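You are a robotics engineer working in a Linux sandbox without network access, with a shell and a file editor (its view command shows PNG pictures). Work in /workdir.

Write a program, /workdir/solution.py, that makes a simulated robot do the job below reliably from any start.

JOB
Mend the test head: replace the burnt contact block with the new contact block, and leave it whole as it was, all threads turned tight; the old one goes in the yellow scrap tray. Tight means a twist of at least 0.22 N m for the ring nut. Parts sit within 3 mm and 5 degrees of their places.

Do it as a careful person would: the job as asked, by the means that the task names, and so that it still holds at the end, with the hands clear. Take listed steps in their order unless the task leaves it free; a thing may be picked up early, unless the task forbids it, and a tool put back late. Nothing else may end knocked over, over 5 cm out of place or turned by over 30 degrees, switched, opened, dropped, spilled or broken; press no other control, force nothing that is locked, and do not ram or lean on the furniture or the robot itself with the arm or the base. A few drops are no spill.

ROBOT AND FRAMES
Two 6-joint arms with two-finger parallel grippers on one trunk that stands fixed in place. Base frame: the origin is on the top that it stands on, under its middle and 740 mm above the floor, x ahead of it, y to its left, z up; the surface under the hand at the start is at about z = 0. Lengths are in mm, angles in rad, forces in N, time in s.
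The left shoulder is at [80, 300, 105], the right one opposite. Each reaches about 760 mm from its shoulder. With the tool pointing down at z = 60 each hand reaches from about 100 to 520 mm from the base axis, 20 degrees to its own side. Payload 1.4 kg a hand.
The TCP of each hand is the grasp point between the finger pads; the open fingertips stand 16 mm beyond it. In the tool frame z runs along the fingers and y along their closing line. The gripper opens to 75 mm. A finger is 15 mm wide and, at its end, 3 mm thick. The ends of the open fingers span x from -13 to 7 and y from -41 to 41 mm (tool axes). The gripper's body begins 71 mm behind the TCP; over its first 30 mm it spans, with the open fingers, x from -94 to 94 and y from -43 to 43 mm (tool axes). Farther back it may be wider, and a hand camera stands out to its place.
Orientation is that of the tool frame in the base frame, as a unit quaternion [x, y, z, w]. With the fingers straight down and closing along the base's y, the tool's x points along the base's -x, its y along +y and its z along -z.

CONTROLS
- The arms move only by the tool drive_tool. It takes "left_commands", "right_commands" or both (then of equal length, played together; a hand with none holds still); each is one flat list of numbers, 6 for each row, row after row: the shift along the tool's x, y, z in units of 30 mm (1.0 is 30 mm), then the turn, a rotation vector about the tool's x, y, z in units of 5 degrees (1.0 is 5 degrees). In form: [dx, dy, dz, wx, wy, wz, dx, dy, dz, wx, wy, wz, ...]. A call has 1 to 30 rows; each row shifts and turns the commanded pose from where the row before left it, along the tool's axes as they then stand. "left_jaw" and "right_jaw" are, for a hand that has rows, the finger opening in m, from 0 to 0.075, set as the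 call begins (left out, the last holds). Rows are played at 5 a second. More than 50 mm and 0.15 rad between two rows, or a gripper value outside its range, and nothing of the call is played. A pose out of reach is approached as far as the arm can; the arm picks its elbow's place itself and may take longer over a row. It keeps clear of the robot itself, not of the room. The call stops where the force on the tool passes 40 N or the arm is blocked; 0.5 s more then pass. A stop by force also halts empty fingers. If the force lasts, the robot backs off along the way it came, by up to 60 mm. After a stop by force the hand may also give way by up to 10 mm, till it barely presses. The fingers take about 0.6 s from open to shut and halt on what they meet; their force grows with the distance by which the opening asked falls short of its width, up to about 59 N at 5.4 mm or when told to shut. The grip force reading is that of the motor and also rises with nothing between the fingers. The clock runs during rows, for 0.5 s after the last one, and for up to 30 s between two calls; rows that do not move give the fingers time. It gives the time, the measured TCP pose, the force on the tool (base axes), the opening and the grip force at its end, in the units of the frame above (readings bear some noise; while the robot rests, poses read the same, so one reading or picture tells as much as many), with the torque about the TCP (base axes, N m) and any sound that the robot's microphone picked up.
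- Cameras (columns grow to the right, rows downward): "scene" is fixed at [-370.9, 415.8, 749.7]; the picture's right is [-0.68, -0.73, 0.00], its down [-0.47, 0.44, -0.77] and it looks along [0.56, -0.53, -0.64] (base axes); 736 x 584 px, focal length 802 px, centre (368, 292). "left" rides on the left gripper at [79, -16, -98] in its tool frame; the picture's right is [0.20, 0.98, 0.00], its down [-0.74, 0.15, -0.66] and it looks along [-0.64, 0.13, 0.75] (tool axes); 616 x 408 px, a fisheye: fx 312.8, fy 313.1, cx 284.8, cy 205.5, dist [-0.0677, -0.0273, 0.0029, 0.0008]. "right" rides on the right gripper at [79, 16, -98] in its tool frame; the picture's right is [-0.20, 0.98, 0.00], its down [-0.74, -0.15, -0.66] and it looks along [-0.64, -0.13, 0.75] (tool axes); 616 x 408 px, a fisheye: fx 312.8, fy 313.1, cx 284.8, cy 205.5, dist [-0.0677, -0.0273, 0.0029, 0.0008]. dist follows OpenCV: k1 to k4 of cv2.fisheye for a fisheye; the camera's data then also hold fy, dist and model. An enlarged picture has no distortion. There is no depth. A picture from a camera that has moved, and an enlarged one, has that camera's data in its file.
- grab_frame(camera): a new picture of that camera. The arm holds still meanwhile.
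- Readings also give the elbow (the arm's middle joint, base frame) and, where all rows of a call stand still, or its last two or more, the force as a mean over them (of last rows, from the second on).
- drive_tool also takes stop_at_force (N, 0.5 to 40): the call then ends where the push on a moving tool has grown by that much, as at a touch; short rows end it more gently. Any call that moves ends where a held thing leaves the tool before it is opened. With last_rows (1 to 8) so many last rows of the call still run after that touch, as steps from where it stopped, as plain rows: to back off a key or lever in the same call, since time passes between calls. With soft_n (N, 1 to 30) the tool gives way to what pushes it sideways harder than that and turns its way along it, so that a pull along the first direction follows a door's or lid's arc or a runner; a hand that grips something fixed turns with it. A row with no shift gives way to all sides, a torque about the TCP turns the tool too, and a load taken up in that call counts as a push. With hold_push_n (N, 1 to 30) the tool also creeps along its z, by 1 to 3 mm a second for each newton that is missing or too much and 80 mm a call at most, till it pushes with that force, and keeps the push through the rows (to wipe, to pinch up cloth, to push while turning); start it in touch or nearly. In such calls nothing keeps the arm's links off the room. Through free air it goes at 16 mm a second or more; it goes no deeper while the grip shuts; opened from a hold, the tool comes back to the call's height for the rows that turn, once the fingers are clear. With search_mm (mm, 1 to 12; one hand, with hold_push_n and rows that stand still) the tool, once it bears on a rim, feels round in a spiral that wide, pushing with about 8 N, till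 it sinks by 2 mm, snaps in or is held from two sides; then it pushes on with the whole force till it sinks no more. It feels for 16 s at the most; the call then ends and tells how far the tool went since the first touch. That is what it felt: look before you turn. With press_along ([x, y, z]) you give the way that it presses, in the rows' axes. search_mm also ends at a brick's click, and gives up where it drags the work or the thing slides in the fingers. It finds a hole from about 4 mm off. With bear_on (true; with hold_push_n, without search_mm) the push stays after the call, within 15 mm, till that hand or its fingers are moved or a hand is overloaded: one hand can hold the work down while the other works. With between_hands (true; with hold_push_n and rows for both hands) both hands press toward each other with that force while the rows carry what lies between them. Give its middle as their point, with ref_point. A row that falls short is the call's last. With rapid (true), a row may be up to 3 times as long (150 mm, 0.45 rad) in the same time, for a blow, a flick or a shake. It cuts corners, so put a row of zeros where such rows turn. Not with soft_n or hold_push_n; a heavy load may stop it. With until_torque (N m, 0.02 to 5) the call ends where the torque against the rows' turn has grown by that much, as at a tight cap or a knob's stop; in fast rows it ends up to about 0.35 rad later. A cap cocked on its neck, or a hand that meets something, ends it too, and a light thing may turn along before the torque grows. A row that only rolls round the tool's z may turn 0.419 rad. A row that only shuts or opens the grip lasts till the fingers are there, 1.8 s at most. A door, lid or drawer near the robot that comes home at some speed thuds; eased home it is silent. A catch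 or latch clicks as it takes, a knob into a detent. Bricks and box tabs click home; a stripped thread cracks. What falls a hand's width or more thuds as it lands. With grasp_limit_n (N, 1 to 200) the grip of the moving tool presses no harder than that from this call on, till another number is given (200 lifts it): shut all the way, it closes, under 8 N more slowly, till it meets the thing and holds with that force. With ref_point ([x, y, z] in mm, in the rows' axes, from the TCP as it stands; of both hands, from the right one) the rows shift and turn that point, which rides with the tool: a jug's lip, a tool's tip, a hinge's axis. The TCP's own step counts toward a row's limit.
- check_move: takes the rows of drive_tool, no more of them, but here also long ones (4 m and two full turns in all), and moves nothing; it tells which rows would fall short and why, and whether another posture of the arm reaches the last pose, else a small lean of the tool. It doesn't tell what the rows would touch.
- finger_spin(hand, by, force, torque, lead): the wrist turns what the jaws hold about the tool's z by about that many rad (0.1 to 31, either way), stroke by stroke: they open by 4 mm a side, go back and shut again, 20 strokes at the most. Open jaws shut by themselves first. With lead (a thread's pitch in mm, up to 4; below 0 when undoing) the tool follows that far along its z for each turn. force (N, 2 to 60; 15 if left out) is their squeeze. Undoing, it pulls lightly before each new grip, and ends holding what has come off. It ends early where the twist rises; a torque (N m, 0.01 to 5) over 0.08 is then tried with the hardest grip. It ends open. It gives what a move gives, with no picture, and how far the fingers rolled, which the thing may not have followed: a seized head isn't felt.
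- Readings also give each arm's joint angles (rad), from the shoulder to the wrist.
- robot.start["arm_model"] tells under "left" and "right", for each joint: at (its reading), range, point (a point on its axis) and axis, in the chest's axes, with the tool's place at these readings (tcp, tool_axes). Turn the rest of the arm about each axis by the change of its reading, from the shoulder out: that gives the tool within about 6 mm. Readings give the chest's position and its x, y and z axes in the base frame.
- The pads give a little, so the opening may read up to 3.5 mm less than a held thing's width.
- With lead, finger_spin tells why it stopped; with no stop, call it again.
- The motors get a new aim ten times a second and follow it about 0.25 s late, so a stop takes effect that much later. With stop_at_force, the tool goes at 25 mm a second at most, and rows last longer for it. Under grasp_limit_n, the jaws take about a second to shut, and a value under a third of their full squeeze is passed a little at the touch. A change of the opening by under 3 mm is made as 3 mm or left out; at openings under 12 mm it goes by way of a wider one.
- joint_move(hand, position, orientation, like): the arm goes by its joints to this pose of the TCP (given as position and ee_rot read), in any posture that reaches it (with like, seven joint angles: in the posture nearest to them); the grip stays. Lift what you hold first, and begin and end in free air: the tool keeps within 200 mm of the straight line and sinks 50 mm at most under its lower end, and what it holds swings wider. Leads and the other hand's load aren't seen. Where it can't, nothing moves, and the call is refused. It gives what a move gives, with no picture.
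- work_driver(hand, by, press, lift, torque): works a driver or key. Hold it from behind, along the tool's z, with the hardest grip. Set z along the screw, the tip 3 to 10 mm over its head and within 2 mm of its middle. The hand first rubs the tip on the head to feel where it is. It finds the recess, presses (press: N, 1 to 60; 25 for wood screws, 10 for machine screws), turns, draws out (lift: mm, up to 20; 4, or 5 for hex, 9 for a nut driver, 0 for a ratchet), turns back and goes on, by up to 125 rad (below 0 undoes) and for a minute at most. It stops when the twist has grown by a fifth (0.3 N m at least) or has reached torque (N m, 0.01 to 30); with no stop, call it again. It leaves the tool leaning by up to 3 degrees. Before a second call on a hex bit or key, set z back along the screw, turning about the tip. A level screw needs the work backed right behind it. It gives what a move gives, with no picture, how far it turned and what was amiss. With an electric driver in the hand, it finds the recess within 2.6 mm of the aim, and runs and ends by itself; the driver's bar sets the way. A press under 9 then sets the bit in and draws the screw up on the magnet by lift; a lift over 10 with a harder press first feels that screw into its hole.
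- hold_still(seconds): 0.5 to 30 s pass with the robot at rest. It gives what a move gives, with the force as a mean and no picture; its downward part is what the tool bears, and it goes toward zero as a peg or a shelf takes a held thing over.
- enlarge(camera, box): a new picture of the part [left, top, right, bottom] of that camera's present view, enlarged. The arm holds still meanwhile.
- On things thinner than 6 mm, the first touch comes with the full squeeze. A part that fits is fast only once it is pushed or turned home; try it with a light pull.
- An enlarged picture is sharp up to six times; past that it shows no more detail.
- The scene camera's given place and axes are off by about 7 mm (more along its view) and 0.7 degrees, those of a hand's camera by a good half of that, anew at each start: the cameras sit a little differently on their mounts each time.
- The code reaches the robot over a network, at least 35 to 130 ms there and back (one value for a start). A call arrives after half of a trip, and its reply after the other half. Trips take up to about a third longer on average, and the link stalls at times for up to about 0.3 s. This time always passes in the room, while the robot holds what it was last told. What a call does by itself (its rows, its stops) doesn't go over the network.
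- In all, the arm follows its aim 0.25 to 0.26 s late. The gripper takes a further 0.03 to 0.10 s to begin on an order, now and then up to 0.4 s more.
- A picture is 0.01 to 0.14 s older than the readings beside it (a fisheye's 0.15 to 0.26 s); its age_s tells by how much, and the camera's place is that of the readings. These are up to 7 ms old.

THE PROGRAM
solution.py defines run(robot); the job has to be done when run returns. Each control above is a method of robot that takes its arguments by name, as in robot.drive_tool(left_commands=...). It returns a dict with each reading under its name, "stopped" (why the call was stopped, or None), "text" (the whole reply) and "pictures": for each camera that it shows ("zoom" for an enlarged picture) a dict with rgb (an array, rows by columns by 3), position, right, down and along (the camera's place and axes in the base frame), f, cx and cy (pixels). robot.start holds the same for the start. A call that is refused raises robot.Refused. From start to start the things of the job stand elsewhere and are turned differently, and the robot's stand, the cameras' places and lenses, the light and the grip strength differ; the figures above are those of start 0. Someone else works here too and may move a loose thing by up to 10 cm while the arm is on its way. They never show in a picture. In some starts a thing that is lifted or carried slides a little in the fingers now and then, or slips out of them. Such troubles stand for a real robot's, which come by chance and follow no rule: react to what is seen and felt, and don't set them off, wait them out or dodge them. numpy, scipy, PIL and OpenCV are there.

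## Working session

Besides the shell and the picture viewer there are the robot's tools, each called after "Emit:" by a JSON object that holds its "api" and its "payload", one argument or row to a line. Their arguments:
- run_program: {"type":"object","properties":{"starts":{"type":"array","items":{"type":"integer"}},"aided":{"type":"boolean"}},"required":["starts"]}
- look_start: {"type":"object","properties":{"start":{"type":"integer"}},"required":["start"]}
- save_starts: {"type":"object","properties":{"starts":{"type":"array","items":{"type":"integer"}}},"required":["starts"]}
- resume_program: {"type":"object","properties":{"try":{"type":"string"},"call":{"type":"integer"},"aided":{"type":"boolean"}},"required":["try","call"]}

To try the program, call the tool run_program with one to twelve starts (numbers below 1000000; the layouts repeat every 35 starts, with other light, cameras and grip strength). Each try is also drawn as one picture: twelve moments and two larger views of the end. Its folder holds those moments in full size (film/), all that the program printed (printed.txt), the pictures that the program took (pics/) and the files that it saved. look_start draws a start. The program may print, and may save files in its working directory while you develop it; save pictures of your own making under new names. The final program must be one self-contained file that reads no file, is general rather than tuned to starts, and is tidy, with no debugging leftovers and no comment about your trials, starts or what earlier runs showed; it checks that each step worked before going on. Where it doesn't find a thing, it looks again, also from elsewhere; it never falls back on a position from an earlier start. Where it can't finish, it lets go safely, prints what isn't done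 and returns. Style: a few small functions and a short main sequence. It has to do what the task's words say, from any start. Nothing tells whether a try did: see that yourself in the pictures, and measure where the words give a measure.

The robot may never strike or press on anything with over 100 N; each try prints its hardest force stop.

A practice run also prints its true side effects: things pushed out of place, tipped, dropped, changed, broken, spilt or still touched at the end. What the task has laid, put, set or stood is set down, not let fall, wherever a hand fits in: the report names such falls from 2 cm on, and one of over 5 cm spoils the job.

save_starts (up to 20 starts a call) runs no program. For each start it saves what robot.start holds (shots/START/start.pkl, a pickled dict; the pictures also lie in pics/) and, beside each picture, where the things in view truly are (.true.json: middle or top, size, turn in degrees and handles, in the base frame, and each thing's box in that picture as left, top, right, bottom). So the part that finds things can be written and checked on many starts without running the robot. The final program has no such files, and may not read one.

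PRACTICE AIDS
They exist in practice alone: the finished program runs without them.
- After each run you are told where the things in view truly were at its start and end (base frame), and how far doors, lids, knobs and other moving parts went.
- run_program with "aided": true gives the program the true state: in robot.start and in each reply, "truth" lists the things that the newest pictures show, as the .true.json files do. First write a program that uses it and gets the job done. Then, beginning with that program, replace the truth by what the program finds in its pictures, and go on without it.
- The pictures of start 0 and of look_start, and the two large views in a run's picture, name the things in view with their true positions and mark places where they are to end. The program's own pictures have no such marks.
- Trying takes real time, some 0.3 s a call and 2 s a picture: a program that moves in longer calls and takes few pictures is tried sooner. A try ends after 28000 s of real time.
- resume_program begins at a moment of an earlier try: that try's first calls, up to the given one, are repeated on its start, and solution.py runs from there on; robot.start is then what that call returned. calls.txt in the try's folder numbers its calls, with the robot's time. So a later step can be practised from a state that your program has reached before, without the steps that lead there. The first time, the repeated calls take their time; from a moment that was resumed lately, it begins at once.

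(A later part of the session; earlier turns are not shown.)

```bash
cd /workdir/dev; wc -l src/*.py; cat src/a_head.py src/b_vision.py
```

```text
  182 src/a_head.py
  221 src/b_vision.py
  171 src/c_arm.py
  141 src/d_cell.py
  138 src/e_find.py
  348 src/f_steps.py
 1201 total
"""Mend the test head: take off hood, ring nut and guide plate, swap the contact block, put all back.

Lengths are in mm, angles in rad, poses are 4 x 4 matrices (or stacks of them) in the base frame.
Things are found by fitting their outlines in the pictures. The hand's camera sees the work and the
fingers together, so every fine move is made relative to what that picture shows.
"""
from dataclasses import dataclass

import cv2
import numpy as np
from numpy.linalg import inv, norm
from scipy.spatial.transform import Rotation


class Trouble(Exception):
    """A step went wrong and may be tried again."""


class Unfinished(Exception):
    """A step keeps going wrong."""


# ---------------------------------------------------------------- poses

def shift(x=0.0, y=0.0, z=0.0):
    offset = np.stack(np.broadcast_arrays(x, y, z), -1)
    pose = np.tile(np.eye(4), offset.shape[:-1] + (1, 1))
    pose[..., :3, 3] = offset
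    return pose


def turn(x=0.0, y=0.0, z=0.0):
    vector = np.stack(np.broadcast_arrays(x, y, z), -1).astype(float)
    pose = np.tile(np.eye(4), vector.shape[:-1] + (1, 1))
    matrices = Rotation.from_rotvec(vector.reshape(-1, 3)).as_matrix()
    pose[..., :3, :3] = matrices.reshape(vector.shape[:-1] + (3, 3))
    return pose


def apply(pose, points):
    """The points (n x 3) of the pose's own frame in the frame that the pose stands in."""
    return np.asarray(points, float) @ np.swapaxes(pose[..., :3, :3], -1, -2) + pose[..., None, :3, 3]


def step_between(start, end):
    """Shift and rotation vector from start to end, in the axes of start."""
    step = inv(start) @ end
    return np.r_[step[:3, 3], Rotation.from_matrix(step[:3, :3]).as_rotvec()]


def stepped(pose, step):
    return pose @ shift(*step[:3]) @ turn(*step[3:])


def yaw_of(pose):
    return np.arctan2(pose[..., 1, 0] - pose[..., 0, 1], pose[..., 0, 0] + pose[..., 1, 1])


def tilt_of(pose):
    return np.arccos(np.clip(pose[..., 2, 2], -1, 1))


def wrap(angle):
    return (angle + np.pi) % (2 * np.pi) - np.pi


def circle(count):
    return np.arange(count) * 2 * np.pi / count


DOWN = turn(y=np.pi)


# ---------------------------------------------------------------- the things of the job

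def disc(radius, z, x=0.0, y=0.0):
    angles = circle(48)
    return np.c_[x + radius * np.cos(angles), y + radius * np.sin(angles), np.full(48, z)]


def box(xs, ys, zs, fillet=0.0):
    corners = np.array([(x, y, z) for x in xs for y in ys for z in zs], float)
    if not fillet:
        return corners
    arc = np.linspace(0, np.pi / 2, 6)
    octant = np.array([(np.cos(u) * np.cos(v), np.sin(u) * np.cos(v), np.sin(v)) for u in arc for v in arc])
    outward = np.sign(corners - corners.mean(0))
    return (corners[:, None] + outward[:, None] * (octant - 1) * fillet).reshape(-1, 3)


def fingers(width):
    """The outlines of both fingers in the tool frame."""
    edges = []
    for side in (1, -1):
        tip, middle, root = ([(back, side * (width / 2 + inset), z), (front, side * (width / 2 + inset), z),
                              (front, side * (width / 2 + thickness), z)]
                             for z, back, front, inset, thickness in
                             ((16, -6.2, 6, 0, 2.75), (-10.1, -26.2, 6.4, 0, 7), (-30, -47.2, 6.1, 2.2, 15.5)))
        edges += [(np.array(tip + middle), 'dark', '!dark'), (np.array(middle + root), 'dark', '!dark')]
    return edges


def hand_points(width):
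    """Points on the underside of fingers, gripper and camera in the tool frame."""
    levels = ((16, (-7, 7), width / 2 + 3), (-10, (-27, 7), width / 2 + 7), (-30, (-48, -20, 7), width / 2 + 16),
              (-55, (-94, -60, -25, 7), width / 2 + 28), (-71, (-94, -47, 0, 47, 94), 43))
    return np.array([(x, side * y, z) for z, xs, y in levels for x in xs for side in (-1, 0, 1)])


def moved(edges, pose):
    return [(apply(pose, corners), inside, outside) for corners, inside, outside in edges]


@dataclass(eq=False)
class Thing:
    """A thing's own frame lies under its middle, with the head's axes when it sits in its place."""
    name: str
    colour: str
    edges: list                 # convex bodies or flat marks: (corners, colour inside, colour outside)
    footprint: tuple            # half length, half width and the radius that is added around them
    height: float
    yaws: int = 1               # in so many turns its outline is tried; 1 for what looks alike all round
    seat: float = 0.0           # the height of its foot on the head
    grip: float = 0.0           # the TCP's height over its foot when it is held
    width: float = 0.0          # the diameter that is gripped; 0 for the blocks, taken across either side
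    pose: np.ndarray = None

    @property
    def body(self):
        return np.concatenate([corners for corners, _, _ in self.edges])

    @property
    def opening(self):
        return min((self.width or 34) + 20, OPEN)


def dowel_holes(z, colour):
    return [(disc(3.45, z, 4, -11), 'hole', colour), (disc(2.45, z, 4, 11), 'hole', colour)]


def contact_block(name, colour):
    edges = [(box((-12, 12), (-17, 17), (0, 12)), colour, '!' + colour),
             (box((-12, 12), (-17, 17), (12,)), 'crease', colour), *dowel_holes(12, colour)]
    return Thing(name, colour, edges, (12, 17, 0), 21, yaws=12, seat=44, grip=19)


def guide_plate():
    edges = [(np.r_[disc(24, 0), disc(24, 9)], 'amber', '!amber'), (disc(24, 9), 'crease', 'amber'),
             (box((-10.25, -6.75), (-13.5, 13.5), (9,)), 'hole', 'amber'), *dowel_holes(9, 'amber')]
    return Thing('guide plate', 'amber', edges, (0, 0, 24), 11, yaws=24, seat=56, grip=18, width=48)


def ring_nut():
    edges = [(disc(21.1, 31), '!blue', 'blue'), (np.r_[disc(28.8, 0), disc(29, 29.8), disc(28, 31)], 'blue', '!blue')]
    return Thing('ring nut', 'blue', edges, (0, 0, 29), 31, seat=38.2, grip=30, width=58)


def dust_hood():
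    edges = [(np.r_[disc(10.5, 56), disc(10.5, 64), disc(10, 64.5)], None, None),
             (np.r_[disc(33.6, 0), disc(34, 41), disc(33, 42)], 'red', '!red')]
    return Thing('dust hood', 'red', edges, (0, 0, 34), 65, seat=34, grip=62, width=21)


def test_head():
    edges = [(box((-50, -44), (-14, 14), (34.2,)), 'orange', 'pale'),
             (box((-55, 55), (-60, 60), (3, 34), 4.2), 'pale', 'table'),
             (box((-45, 45), (-78, 78), (0, 3)), 'pale', 'table')]
    return Thing('test head', 'pale', edges, (62, 60, 0), 34)


def dowels():
    return Thing('dowels', 'pale', [(np.r_[disc(24, 0), disc(24, 10), disc(18, 31)], None, None)], (0, 0, 20), 31, seat=34)


def scrap_tray():
    edges = [(box((-60, 60), (-47.5, 47.5), (0, 22), 3), 'yellow', '!yellow')]
    return Thing('scrap tray', 'yellow', edges, (60, 48, 0), 22, yaws=12)


OPEN = 75
THREAD_PITCH = 1.5
LEAFLET_FOOT, LEAFLET_SLOPE, LEAFLET_HEIGHT, LEAFLET_HALF_WIDTH = -96.5, 1.715, 265, 210


# ---------------------------------------------------------------- pictures

TABLE_RGB = np.array([78, 120, 118], np.float32)
COLOURS = {                     # ranges of hue (degrees), saturation and value once the table looks like TABLE_RGB
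    'table': (160, 198, .22, .6, .12, 1), 'pale': (0, 360, 0, .24, .27, 1), 'dark': (0, 360, 0, .3, 0, .29),
    'red': (-15, 12, .4, 1, .1, 1), 'orange': (10, 32, .5, 1, .4, 1), 'brown': (8, 40, .3, .68, .1, .55),
    'amber': (28, 48, .55, 1, .18, 1), 'yellow': (44, 62, .5, 1, .18, 1), 'green': (105, 152, .45, 1, .1, 1),
    'blue': (200, 245, .3, 1, .1, 1)}


def hsv(image):
    return cv2.split(cv2.cvtColor(image.astype(np.float32) / 255, cv2.COLOR_RGB2HSV))


def colour_gains(picture):
    """The factors that undo a camera's brightness and colour cast, judged by the table."""
    image = cv2.GaussianBlur(picture['rgb'].astype(np.float32), (0, 0), 1)
    hue, saturation, value = hsv(image)
    table = (hue > 145) & (hue < 205) & (saturation > .2) & (value > .15)
    return TABLE_RGB / np.median(image[table], 0) if table.sum() > 2000 else np.ones(3, np.float32)


class View:
    """A picture with its camera. `screens` lists convex bodies that stand before what is looked for."""

    def __init__(self, picture, gains, correction=np.eye(4)):
        self.image = cv2.GaussianBlur(picture['rgb'].astype(np.float32), (0, 0), .8) * gains
        self.hsv = hsv(self.image)
        self.focal = np.array([picture['f'], picture.get('fy', picture['f'])])
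        self.centre = np.array([picture['cx'], picture['cy']]) - .5
        self.fisheye = picture.get('dist')
        axes = np.array([picture['right'], picture['down'], picture['along']], float).T
        self.pose = correction @ shift(*picture['position']) @ turn(*Rotation.from_matrix(axes).as_rotvec())
        self.eye = self.pose[:3, 3]
        self.screens, self.masks = [], {}

    def flatten(self, points):
        local = (points - self.eye) @ self.pose[:3, :3]
        return local[..., :2] / np.maximum(local[..., 2:], 1e-3)

    def bend(self, angle):
        return angle * (1 + sum(k * angle ** (2 * i + 2) for i, k in enumerate(self.fisheye)))

    def pixels(self, points):
        flat = self.flatten(points)
        if self.fisheye is not None:
            radius = norm(flat, axis=-1, keepdims=True) + 1e-9
            flat = flat / radius * np.where(radius < 3.5, self.bend(np.arctan(radius)), 9)
        return flat * self.focal + self.centre

    def point_at(self, pixel, z):
        """Where the pixel's ray is at the height z."""
        flat = (pixel - self.centre) / self.focal
        if self.fisheye is not None:
            radius, angles = norm(flat) + 1e-9, np.linspace(0, 1.3, 400)
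            flat = flat / radius * np.tan(np.interp(radius, self.bend(angles), angles))
        ray = self.pose[:3, :3] @ np.r_[flat, 1]
        return self.eye + ray * (z - self.eye[2]) / min(ray[2], -1e-3)

    def mask(self, colour):
        if colour[0] == '!':
            return 1 - self.mask(colour[1:])
        if colour not in self.masks:
            (hue, saturation, value), (h0, h1, s0, s1, v0, v1) = self.hsv, COLOURS[colour]
            self.masks[colour] = (((hue - h0) % 360 <= h1 - h0) & (saturation >= s0) & (saturation <= s1)
                                  & (value >= v0) & (value <= v1 + (v1 == 1))).astype(np.float32)
        return self.masks[colour]

    def shows(self, colour, points):
        """For each of the points (m x n x 3): 1 where the picture has that colour, else 0."""
        return sample(self.mask(colour), self.pixels(points))

    def hull(self, points):
        """The silhouette of a convex body: its corners' numbers and their places in an undistorted picture."""
        flat = self.flatten(points) * self.focal[0]
        order = cv2.convexHull(flat.astype(np.float32), returnPoints=False).ravel()
        return order, flat[order]


def sample(image, pixels):
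    return cv2.remap(image, np.clip(pixels, -9, 9999).astype(np.float32), None, cv2.INTER_LINEAR)


def outside_of(hull, points):
    rim = np.roll(hull, -1, 0) - hull
    offset = points[:, None] - hull
    return ((offset[..., 1] * rim[:, 0] - offset[..., 0] * rim[:, 1]) / (norm(rim, axis=1) + 1e-9)).min(1) < -3


def outline(view, pose, edges):
    """Points along the outlines that can be seen, with the direction and the outline's number of each."""
    screens = [view.hull(body)[1] for body in view.screens]
    hulls = [view.hull(apply(pose, corners)) for corners, _, _ in edges]
    found = []
    for number, ((corners, *colours), (order, hull)) in enumerate(zip(edges, hulls)):
        sides = np.roll(hull, -1, 0) - hull
        ends = np.r_[0, np.cumsum(norm(sides, axis=1))]
        count = int(np.clip(ends[-1] / 5, 10, 250))
        along = np.interp((np.arange(count) + .5) / count * ends[-1], ends, np.arange(len(ends)))
        side, share = along.astype(int) % len(order), along[:, None] % 1
        first, last = corners[order[side]], corners[np.roll(order, -1)[side]]
        visible = np.full(count, colours[0] is not None)
        merged = [hulls[n][1] for n, (_, *others) in enumerate(edges)
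                  if n != number and colours[0] != 'hole' and others in (colours, [None, None])]
        for screen in screens + merged:
            visible &= outside_of(screen, hull[side] + share * sides[side])
        direction = (last - first) / (norm(last - first, axis=1, keepdims=True) + 1e-9)
        found.append(np.c_[first + share * (last - first), direction, np.full(count, number)][visible])
    found = np.concatenate(found)
    pixels = view.pixels(apply(pose, found[:, :3]))
    found = found[((pixels > 4) & (pixels < np.array(view.image.shape[1::-1]) - 5)).all(1)]
    return found[:, :3], found[:, 3:6], found[:, 6].astype(int)


def edge_scores(view, lines, inside, outside):
    """How much each place on these lines of pixels looks like that edge; four pixels at each end drop out."""
    def sides(values):
        count = values.shape[1] - 8
        return [sum(values[:, i:i + count] for i in range(first, first + 4)) / 4 for first in (0, 5)]

    before, after = sides(sample(view.mask(outside), lines))
    if inside in ('hole', 'crease'):
        dim, bright = sides(np.log(sample(view.image, lines).max(2) + 8))
        if inside == 'hole':
            return np.tanh((bright - dim) / .3) * (after > .4)
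        return np.tanh(abs(bright - dim) / .1) * np.minimum(before, after) * (lines.shape[1] < 28)
    before = sides(sample(view.mask(inside), lines))[0]
    return np.minimum(before, after) + .1 * (before + after - 2)


def find_edges(view, pixels, along, numbers, edges, reach):
    """Look across the outline for its edge within reach: the places, their normals and whether one was found."""
    normals = np.c_[along[:, 1], -along[:, 0]]
    offsets = np.arange(-reach - 4, reach + 5)
    lines = pixels[:, None] + normals[:, None] * offsets[:, None]
    scores = np.zeros((len(pixels), 2 * reach + 1))
    for number in np.unique(numbers):
        scores[numbers == number] = edge_scores(view, lines[numbers == number], *edges[number][1:])
    best = np.argmax(scores - .25 * abs(offsets[4:-4]) / reach, 1)
    places = pixels + normals * (best - reach)[:, None]
    fine = np.arange(-3.5, 3.6, .5)
    for _ in range(2):
        line = places[:, None] + normals[:, None] * fine[:, None]
        profile = sum(sample(view.image, line + along[:, None] * side) for side in (-1.5, 0, 1.5))
        contrast = profile[:, -2:].mean(1) - profile[:, :2].mean(1)
        slope = np.maximum(np.einsum('ijk,ik->ij', np.diff(profile, axis=1), contrast), 0) ** 2
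        places = places + normals * ((slope * (fine[1:] - .25)).sum(1) / (slope.sum(1) + 1e-9))[:, None]
    return places, normals, scores[np.arange(len(pixels)), best] > .55


def fit(view, start, edges, spread, reaches=(30, 20, 12, 6, 4, 3)):
    """The pose near start that lays the outlines on the picture, and how well they match, from 0 to 1.

    spread tells how far the pose may be from start: three shifts and three turns in its own axes.
    """
    pose, stiffness = start, np.array(spread, float) ** -2
    nudges = np.array([stepped(np.eye(4), 1e-4 * axis) for axis in np.eye(6)])
    for reach in reaches:
        points, directions, numbers = outline(view, pose, edges)
        if len(points) < 10:
            return pose, 0.0
        pixels = view.pixels(apply(pose, points))
        along = view.pixels(apply(pose, points + .1 * directions)) - pixels
        along /= norm(along, axis=1, keepdims=True) + 1e-12
        places, normals, found = find_edges(view, pixels, along, numbers, edges, reach)
        for tolerance in np.maximum(reach * np.array([.7, .35, .18]), .6):
            misses = ((view.pixels(apply(pose, points)) - places) * normals).sum(-1)
            slopes = (((view.pixels(apply(pose @ nudges, points)) - places) * normals).sum(-1) - misses) / 1e-4
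            weighted = slopes * found / (1 + (misses / tolerance) ** 2) ** 2 / max(reach / 3, 1) ** 2
            pull = weighted @ misses + stiffness * step_between(start, pose)
            pose = stepped(pose, -np.linalg.solve(weighted @ slopes.T + np.diag(stiffness), pull))
    matches = found & (abs(misses) < 1.2)
    counted = [n for n in np.unique(numbers) if edges[n][1] != 'crease']
    weights = [np.sqrt(np.sum(numbers == n)) for n in counted]
    return pose, np.average([matches[numbers == n].mean() for n in counted], weights=weights) if counted else 0.0


def blobs(view, thing):
    """The middle pixel of each patch that has the thing's colour and roughly its size."""
    mask = cv2.morphologyEx(view.mask(thing.colour).round().astype(np.uint8), cv2.MORPH_CLOSE, np.ones((3, 3)))
    _, _, stats, centres = cv2.connectedComponentsWithStats(mask)
    found = []
    for area, centre in zip(stats[1:, cv2.CC_STAT_AREA], centres[1:]):
        if area >= 40:
            silhouette = cv2.convexHull(view.pixels(view.point_at(centre, 20) + thing.body).astype(np.float32))
            if .12 < area / (cv2.contourArea(silhouette) + 1) < 3.5:
                found.append(centre)
    return found


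def is_printed(view, pixel, leaflet):
    """Whether the pixel lies on the leaflet, which shows the parts in their colours."""
    ends = apply(inv(leaflet), [view.eye, view.point_at(pixel, 0)])
    near, far = ends[:, 0] - LEAFLET_FOOT - ends[:, 2] / LEAFLET_SLOPE
    crossing = ends[0] + (ends[1] - ends[0]) * near / (near - far)
    return near < 0 < far and abs(crossing[1]) < LEAFLET_HALF_WIDTH + 15


def leaflet_score(views, poses):
    """For each pose of the leaflet: how well the pictures show paper on it and bare table along its foot."""
    across = np.linspace(-1, 1, 15) * (LEAFLET_HALF_WIDTH - 12)
    paper = [(LEAFLET_FOOT + z / LEAFLET_SLOPE, y, z) for z in (8, 25, 70, 150, 240) for y in across]
    beside = [(LEAFLET_FOOT + z / LEAFLET_SLOPE, side * (LEAFLET_HALF_WIDTH + 15), z)
              for z in (10, 30, 50, 70, 90) for side in (-1, 1)]
    table = beside + [(LEAFLET_FOOT - gap, y, 0) for gap in (8, 25) for y in across]
    paper, table = apply(poses, paper), apply(poses, table)
    return sum((view.shows('pale', paper) * .3 - view.shows('table', paper)).sum(1)
               + (view.shows('table', table) * .6).sum(1) for view in views)


def find_leaflet(views):
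    """A search over the table in front of the robot, from coarse to fine."""
    best = np.array([450.0, 0, 0])
    for span, counts in (((160, 450, .5), (17, 31, 11)), ((30, 45, .1), (13, 13, 11))):
        grid = np.meshgrid(*[np.linspace(-s, s, n) for s, n in zip(span, counts)])
        x, y, yaw = (best + np.stack(grid, -1).reshape(-1, 3)).T
        number = np.argmax(leaflet_score(views, shift(x, y) @ turn(z=yaw)))
        best = np.array([x[number], y[number], yaw[number]])
    return shift(*best[:2]) @ turn(z=best[2])
```

```bash
cd /workdir/dev; cat src/c_arm.py src/d_cell.py
```

```text
# ---------------------------------------------------------------- an arm

ROW_UNITS = np.r_[[30.0] * 3, [np.radians(5)] * 3]
FINGER_BOX, WORK_BOX = [165, 110, 405, 350], [150, 10, 430, 290]


def subdivided(path, stride, swing):
    """The path with poses put in, so that no step is longer than stride or turns by more than swing."""
    poses = [path[0]]
    for start, end in zip(path, path[1:]):
        step = step_between(start, end)
        count = int(max(norm(step[:3]) / stride, norm(step[3:]) / swing)) + 1
        poses += [stepped(start, step * (i + 1) / count) for i in range(count)]
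    return poses


class Arm:
    """One arm with its camera. Its poses are the readings, set level by what the camera has seen."""

    def __init__(self, robot, side):
        self.robot, self.side = robot, side
        self.outward = 1 if side == 'left' else -1
        self.base = np.array([60.0, 300.0 * self.outward, 0.0])
        self.gains = colour_gains(robot.start['pictures'][side])
        self.lean = np.zeros(2)             # by how much the readings are out of level, along and across the arm
        self.table = 0.0                    # the height at which this arm finds the table
        self.mount = np.eye(4)              # where the camera finds the fingers, against where they should be
        self.held, self.grip = None, None   # the thing in the hand and its pose in the tool frame
        self.held_width = 0.0
        self.resting = False
        self.read(robot.start)

    def read(self, reply):
        self.reading = (shift(*reply[self.side + '_position'])
                        @ turn(*Rotation.from_quat(reply[self.side + '_ee_rot']).as_rotvec()))
        self.width = reply[self.side + '_width']
        self.moment = np.array(reply[self.side + '_moment'])
        return reply

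    @property
    def pose(self):
        return self.leaned(self.reading, -1)

    def azimuth(self, poses):
        return np.arctan2(poses[..., 1, 3] - self.base[1], poses[..., 0, 3] - self.base[0])

    def leaned(self, poses, sign=1):
        """The readings that belong to these poses, or with sign -1 the other way round."""
        heading = turn(z=self.azimuth(poses))
        result = heading @ turn(*sign * self.lean) @ inv(heading) @ poses
        result[..., :3, 3] = poses[..., :3, 3]
        return result

    def level_on(self, seen):
        """Take the pose of something that is known to stand level as level, and return it anew."""
        relative = inv(self.pose) @ seen
        up = (turn(z=-self.azimuth(self.reading)) @ seen)[:3, 2]
        self.lean = self.lean + (-up[1], up[0])
        return self.pose @ relative

    def at(self, azimuth, radius, z, yaw=0.0, tilt_x=0.0, tilt_y=0.0):
        """The hand's pose in cylinder coordinates round the arm's base; yaw 0 has the camera on the inside."""
        return shift(*self.base) @ turn(z=azimuth) @ shift(radius, 0, z) @ turn(tilt_x, tilt_y) @ turn(z=yaw) @ DOWN

    def coordinates(self, pose):
        azimuth = self.azimuth(pose)
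        local = turn(z=-azimuth) @ shift(*-self.base) @ pose @ DOWN
        tilt = np.array([-local[1, 2], local[0, 2]]) / np.sinc(tilt_of(local) / np.pi)
        return np.r_[azimuth, local[0, 3], local[2, 3], yaw_of(local), tilt]

    def slack(self, poses):
        """How far the joints stay from their limits at these poses; below zero, a pose is out of reach."""
        upper, fore, crank = 264, 252.24, .2402
        wrist = shift(*-self.base) @ self.leaned(poses) @ shift(-44, 0, -166.25)
        wrist = turn(z=-np.arctan2(wrist[..., 1, 3], wrist[..., 0, 3])) @ wrist
        lean = np.arctan2(wrist[..., 0, 2], -wrist[..., 2, 2])
        out, up = wrist[..., 0, 3] - 20 - 74 * np.sin(lean), wrist[..., 2, 3] - 105 + 74 * np.cos(lean)
        span = np.hypot(out, up)
        elbow = np.arccos(np.clip((upper ** 2 + fore ** 2 - span ** 2) / (2 * upper * fore), -1, 1))
        forearm = np.arctan2(up, out) - np.arcsin(np.clip(upper * np.sin(elbow) / span, -1, 1))
        return np.minimum.reduce([crank - .035 + lean - forearm, elbow - crank - .09, (2.7 - elbow) / 3,
                                  (2.059 - abs(yaw_of(wrist @ DOWN))) / 2])

    def rows(self, path):
        readings = self.leaned(np.array(path))
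        return np.array([step_between(a, b) for a, b in zip(readings, readings[1:])]) / ROW_UNITS

    def can_follow(self, path):
        """Ask the robot whether it would get along the path."""
        picks = np.unique(np.linspace(0, len(path) - 1, 29).round().astype(int))
        rows = self.rows([self.pose, *np.array(path)[picks]])
        try:
            reply = self.robot.check_move(**{self.side + '_commands': rows.ravel().tolist()})
        except self.robot.Refused:
            return False
        return 'fall short' not in reply['text']

    def drive(self, rows, **options):
        """Play the rows and tell whether they were stopped."""
        self.resting = False
        for first in range(0, len(rows), 30):
            commands = {self.side + '_commands': np.ravel(rows[first:first + 30]).tolist()}
            stopped = self.read(self.robot.drive_tool(**commands, **options))['stopped']
            self.check_load()
            if stopped:
                return True
        return False

    def check_load(self):
        if self.held and abs(self.width - self.held_width) > 6:
            lost, self.held = self.held, None
            lost.pose = self.pose @ self.grip
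            lost.pose[2, 3] = self.table
            raise Trouble(f'the {lost.name} has left the fingers')

    def follow(self, path, stride=35, swing=.14, **options):
        return self.drive(self.rows(subdivided([self.pose, *path], stride, swing)), **options)

    def settle(self, pose, within=.7, tries=4):
        """The soft joints stop short of an aim, so what is left is commanded again."""
        for _ in range(tries):
            error = step_between(self.pose, pose)
            if norm(error[:3]) < within and norm(error[3:]) < within / 100:
                break
            self.follow([pose], stride=12)

    def lower(self, depth, force):
        """Go straight down, at most by depth; tell whether something was met."""
        return self.follow([shift(z=-depth) @ self.pose], stop_at_force=force)

    def lift(self, height):
        self.follow([shift(z=height) @ self.pose], stride=8)

    def jaws(self, width, **options):
        self.drive(np.zeros((2, 6)), **{self.side + '_jaw': min(width, OPEN) / 1000}, **options)

    def release(self):
        thing, self.held = self.held, None
        thing.pose = self.pose @ self.grip
        self.jaws(self.width + 16)

    def view_of(self, picture):
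        view = View(picture, self.gains, self.pose @ inv(self.mount) @ inv(self.reading))
        view.screens = [corners for corners, _, _ in moved(fingers(self.width + 1), self.pose)]
        return view

    def look(self, zoom=None):
        self.read(self.robot.hold_still(seconds=.5))
        reply = self.robot.enlarge(camera=self.side, box=zoom) if zoom else self.robot.grab_frame(camera=self.side)
        return self.view_of(reply['pictures']['zoom' if zoom else self.side])

    def calibrate(self):
        """Find out how the camera sits on the hand, from the open fingers in its picture."""
        view = self.look(FINGER_BOX)
        view.screens = []
        seen, match = fit(view, self.pose, fingers(self.width), (4, 4, 4, .004, .004, .004),
                          (50, 40, 30, 20, 12, 6, 4, 3))
        if match > .35:
            self.mount = self.mount @ inv(self.pose) @ seen
        return match > .35

    def find_grip(self, view):
        """Measure where the held thing sits in the hand, for it may slide there."""
        thing, twist = self.held, .1 if self.held.yaws > 1 else 1e-4
        seen, match = fit(view, self.pose, moved(thing.edges, self.grip), (4, 1, 4, .02, .08, twist))
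        if match > .4:
            self.grip = inv(self.pose) @ seen @ self.grip
        view.screens += [corners for corners, _, _ in moved(thing.edges, self.pose @ self.grip)]
        return match > .4


# ---------------------------------------------------------------- the workplace

LOWEST_TRAVEL = 45              # whatever is carried stays this high, clear of all that lies flat on the table
HEAD_CLEAR = 76                 # a part's foot is clear of all that is on the head at this height
MAST_RADIUS = 52


class Cell:
    """Both arms and what is known of the table."""

    def __init__(self, robot):
        self.robot = robot
        self.arms = [Arm(robot, 'left'), Arm(robot, 'right')]
        self.scene_gains = colour_gains(robot.start['pictures']['scene'])
        self.head, self.dowels, self.tray = test_head(), dowels(), scrap_tray()
        self.hood, self.nut, self.plate = dust_hood(), ring_nut(), guide_plate()
        self.old_block = contact_block('burnt contact block', 'brown')
        self.new_block = contact_block('new contact block', 'green')
        self.stack = [self.old_block, self.plate, self.nut, self.hood]      # what is on the head, from below
        self.things = [self.head, self.dowels, self.tray, self.new_block, *self.stack]
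        self.leaflet = None
        self.head_seen_by = None
        self.cells = np.stack(np.meshgrid(np.arange(-60, 501, 10), np.arange(-660, 661, 10), [0.0]), -1)[:, :, 0]
        self.bare = np.zeros(self.cells.shape[:2], np.float32)              # 1 where bare table has been seen

    @property
    def on_head(self):
        return [self.dowels, *self.stack]

    def put_head(self, pose):
        self.head.pose = pose
        for part in self.on_head:
            part.pose = pose @ shift(z=part.seat)

    def note_table(self, view):
        near = norm(self.cells - view.eye, axis=-1) < 3 * view.eye[2]
        self.bare = np.maximum(self.bare, near * view.shows('table', self.cells).round())

    def scene_view(self):
        return View(self.robot.grab_frame(camera='scene')['pictures']['scene'], self.scene_gains)

    def nearest_arm(self, thing):
        return min(self.arms, key=lambda arm: norm(thing.pose[:2, 3] - arm.base[:2]) + 40 * arm.resting)

    def ground(self, points, margin, headroom=0.0, without=()):
        """The height of what stands under the points (-inf for the table), everything widened by margin."""
        def distance(pose, length, width):
            local = (points[..., :2] - pose[:2, 3]) @ turn(z=yaw_of(pose))[:2, :2]
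            return local[..., 0], norm(np.maximum(abs(local) - (length, width), 0), axis=-1)

        depth, gap = distance(self.leaflet, -LEAFLET_FOOT, LEAFLET_HALF_WIDTH)
        board = np.clip((depth - LEAFLET_FOOT + margin + 10) * LEAFLET_SLOPE, 0, LEAFLET_HEIGHT)
        height = np.where(gap < margin + 10, board, -np.inf)
        height[norm(points[..., :2], axis=-1) < MAST_RADIUS + margin] = 110
        for thing in self.things:
            if thing.pose is not None and thing not in without:
                length, width, radius = thing.footprint
                top = thing.pose[2, 3] + thing.height + headroom * (1 if thing in self.on_head else 2)
                over = distance(thing.pose, length, width)[1] < radius + margin
                height = np.where(over, np.maximum(height, top), height)
        return height

    def route(self, arm, start, goal, thing, grip, bulge):
        """A way round the arm's base, with or without a thing in the hand, no higher than it has to be."""
        first, last = arm.coordinates(start), arm.coordinates(goal)
        length = max(norm(goal[:2, 3] - start[:2, 3]) + abs(bulge), 200 * abs(last[3] - first[3]))
        shares = np.linspace(0, 1, int(length / 27) + 2)
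        way = first + shares[:, None] * (last - first)
        way[:, 1] += bulge * np.sin(np.pi * shares)
        points = apply(arm.at(*way.T), swept_points(thing, grip))
        floor = np.maximum(self.ground(points, 18, headroom=9, without=[thing]), arm.table + LOWEST_TRAVEL)
        needed = way[:, 2] + np.maximum((floor - points[..., 2]).max(1), 0)
        apart = abs(np.subtract.outer(np.arange(len(way)), np.arange(len(way))))
        way[:, 2] = (needed - 18 * np.maximum(apart - 1, 0)).max(1)
        poses = arm.at(*way.T)
        return [poses[0], *poses, poses[-1], goal]

    def find_route(self, arm, *legs):
        """A way that the arm can follow, or None. Each leg is a goal, the thing carried there and its grip."""
        path = [arm.pose]
        for leg in legs:
            for bulge in (0, -50, 50, -100, 100, -160):
                route = self.route(arm, path[-1], *leg, bulge)
                if arm.slack(np.array(route[2:])).min() > 0 and arm.can_follow(path + route):
                    path += route
                    break
            else:
                return None
        return path[1:]

    def travel(self, arm, goals, costs):
        """Go to the cheapest of the goals that can be reached, and return its number."""
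        self.make_room_for(arm)
        for number in cheapest(costs, 25):
            path = self.find_route(arm, (goals[number], arm.held, arm.grip))
            if path:
                if arm.follow(path):
                    raise Trouble('the arm was stopped on its way')
                return number
        raise Trouble('no way was found')

    def rest(self, arm):
        if not arm.resting:
            azimuth, radius = (values.ravel() for values in np.meshgrid([.6, .9, .3, 1.2], [235, 200, 270]))
            goals = arm.at(azimuth * arm.outward, radius, 135)
            path = next(filter(None, (self.find_route(arm, (goal, arm.held, arm.grip)) for goal in goals)), None)
            if not path or arm.follow(path):
                raise Trouble(f'the {arm.side} arm did not get out of the way')
            arm.resting = True

    def make_room_for(self, arm):
        self.rest(self.arms[arm is self.arms[0]])

    def costs(self, arm, poses, width, rise=0.0, without=()):
        """How awkward these hand poses are, from which the hand also has to rise; inf for the impossible."""
        slack = np.minimum(arm.slack(poses), arm.slack(shift(z=rise) @ poses))
        costs = np.where(slack > .02, .12 / np.maximum(slack, .02), np.inf)
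        poses = poses[slack > .02]
        points = apply(poses, hand_points(width))
        touching, close = ((self.ground(points, margin, without=[arm.held, *without]) > points[..., 2] - 2).any(-1)
                           for margin in (3, 14))
        to_base = norm(points[..., :2] - arm.base[:2], axis=-1).min(-1)
        to_mast = norm(points[..., :2], axis=-1).min(-1)
        costs[slack > .02] += (np.where(touching, np.inf, 2.0 * close)
                               + np.maximum(125 - to_base, 0) / 20 + np.maximum(120 - to_mast, 0) / 25)
        return costs


def cheapest(costs, count):
    return [number for number in np.argsort(costs)[:count] if np.isfinite(costs[number])]


def swept_points(thing, grip):
    """The points of the hand and of what it holds, in the tool frame."""
    if not thing:
        return hand_points(OPEN)
    length, width, radius = thing.footprint
    rim = np.r_[disc(radius, 0)[::6], box((-length, length), (-width, width), (0,))]
    return np.r_[hand_points(thing.opening), apply(grip, rim)]
```

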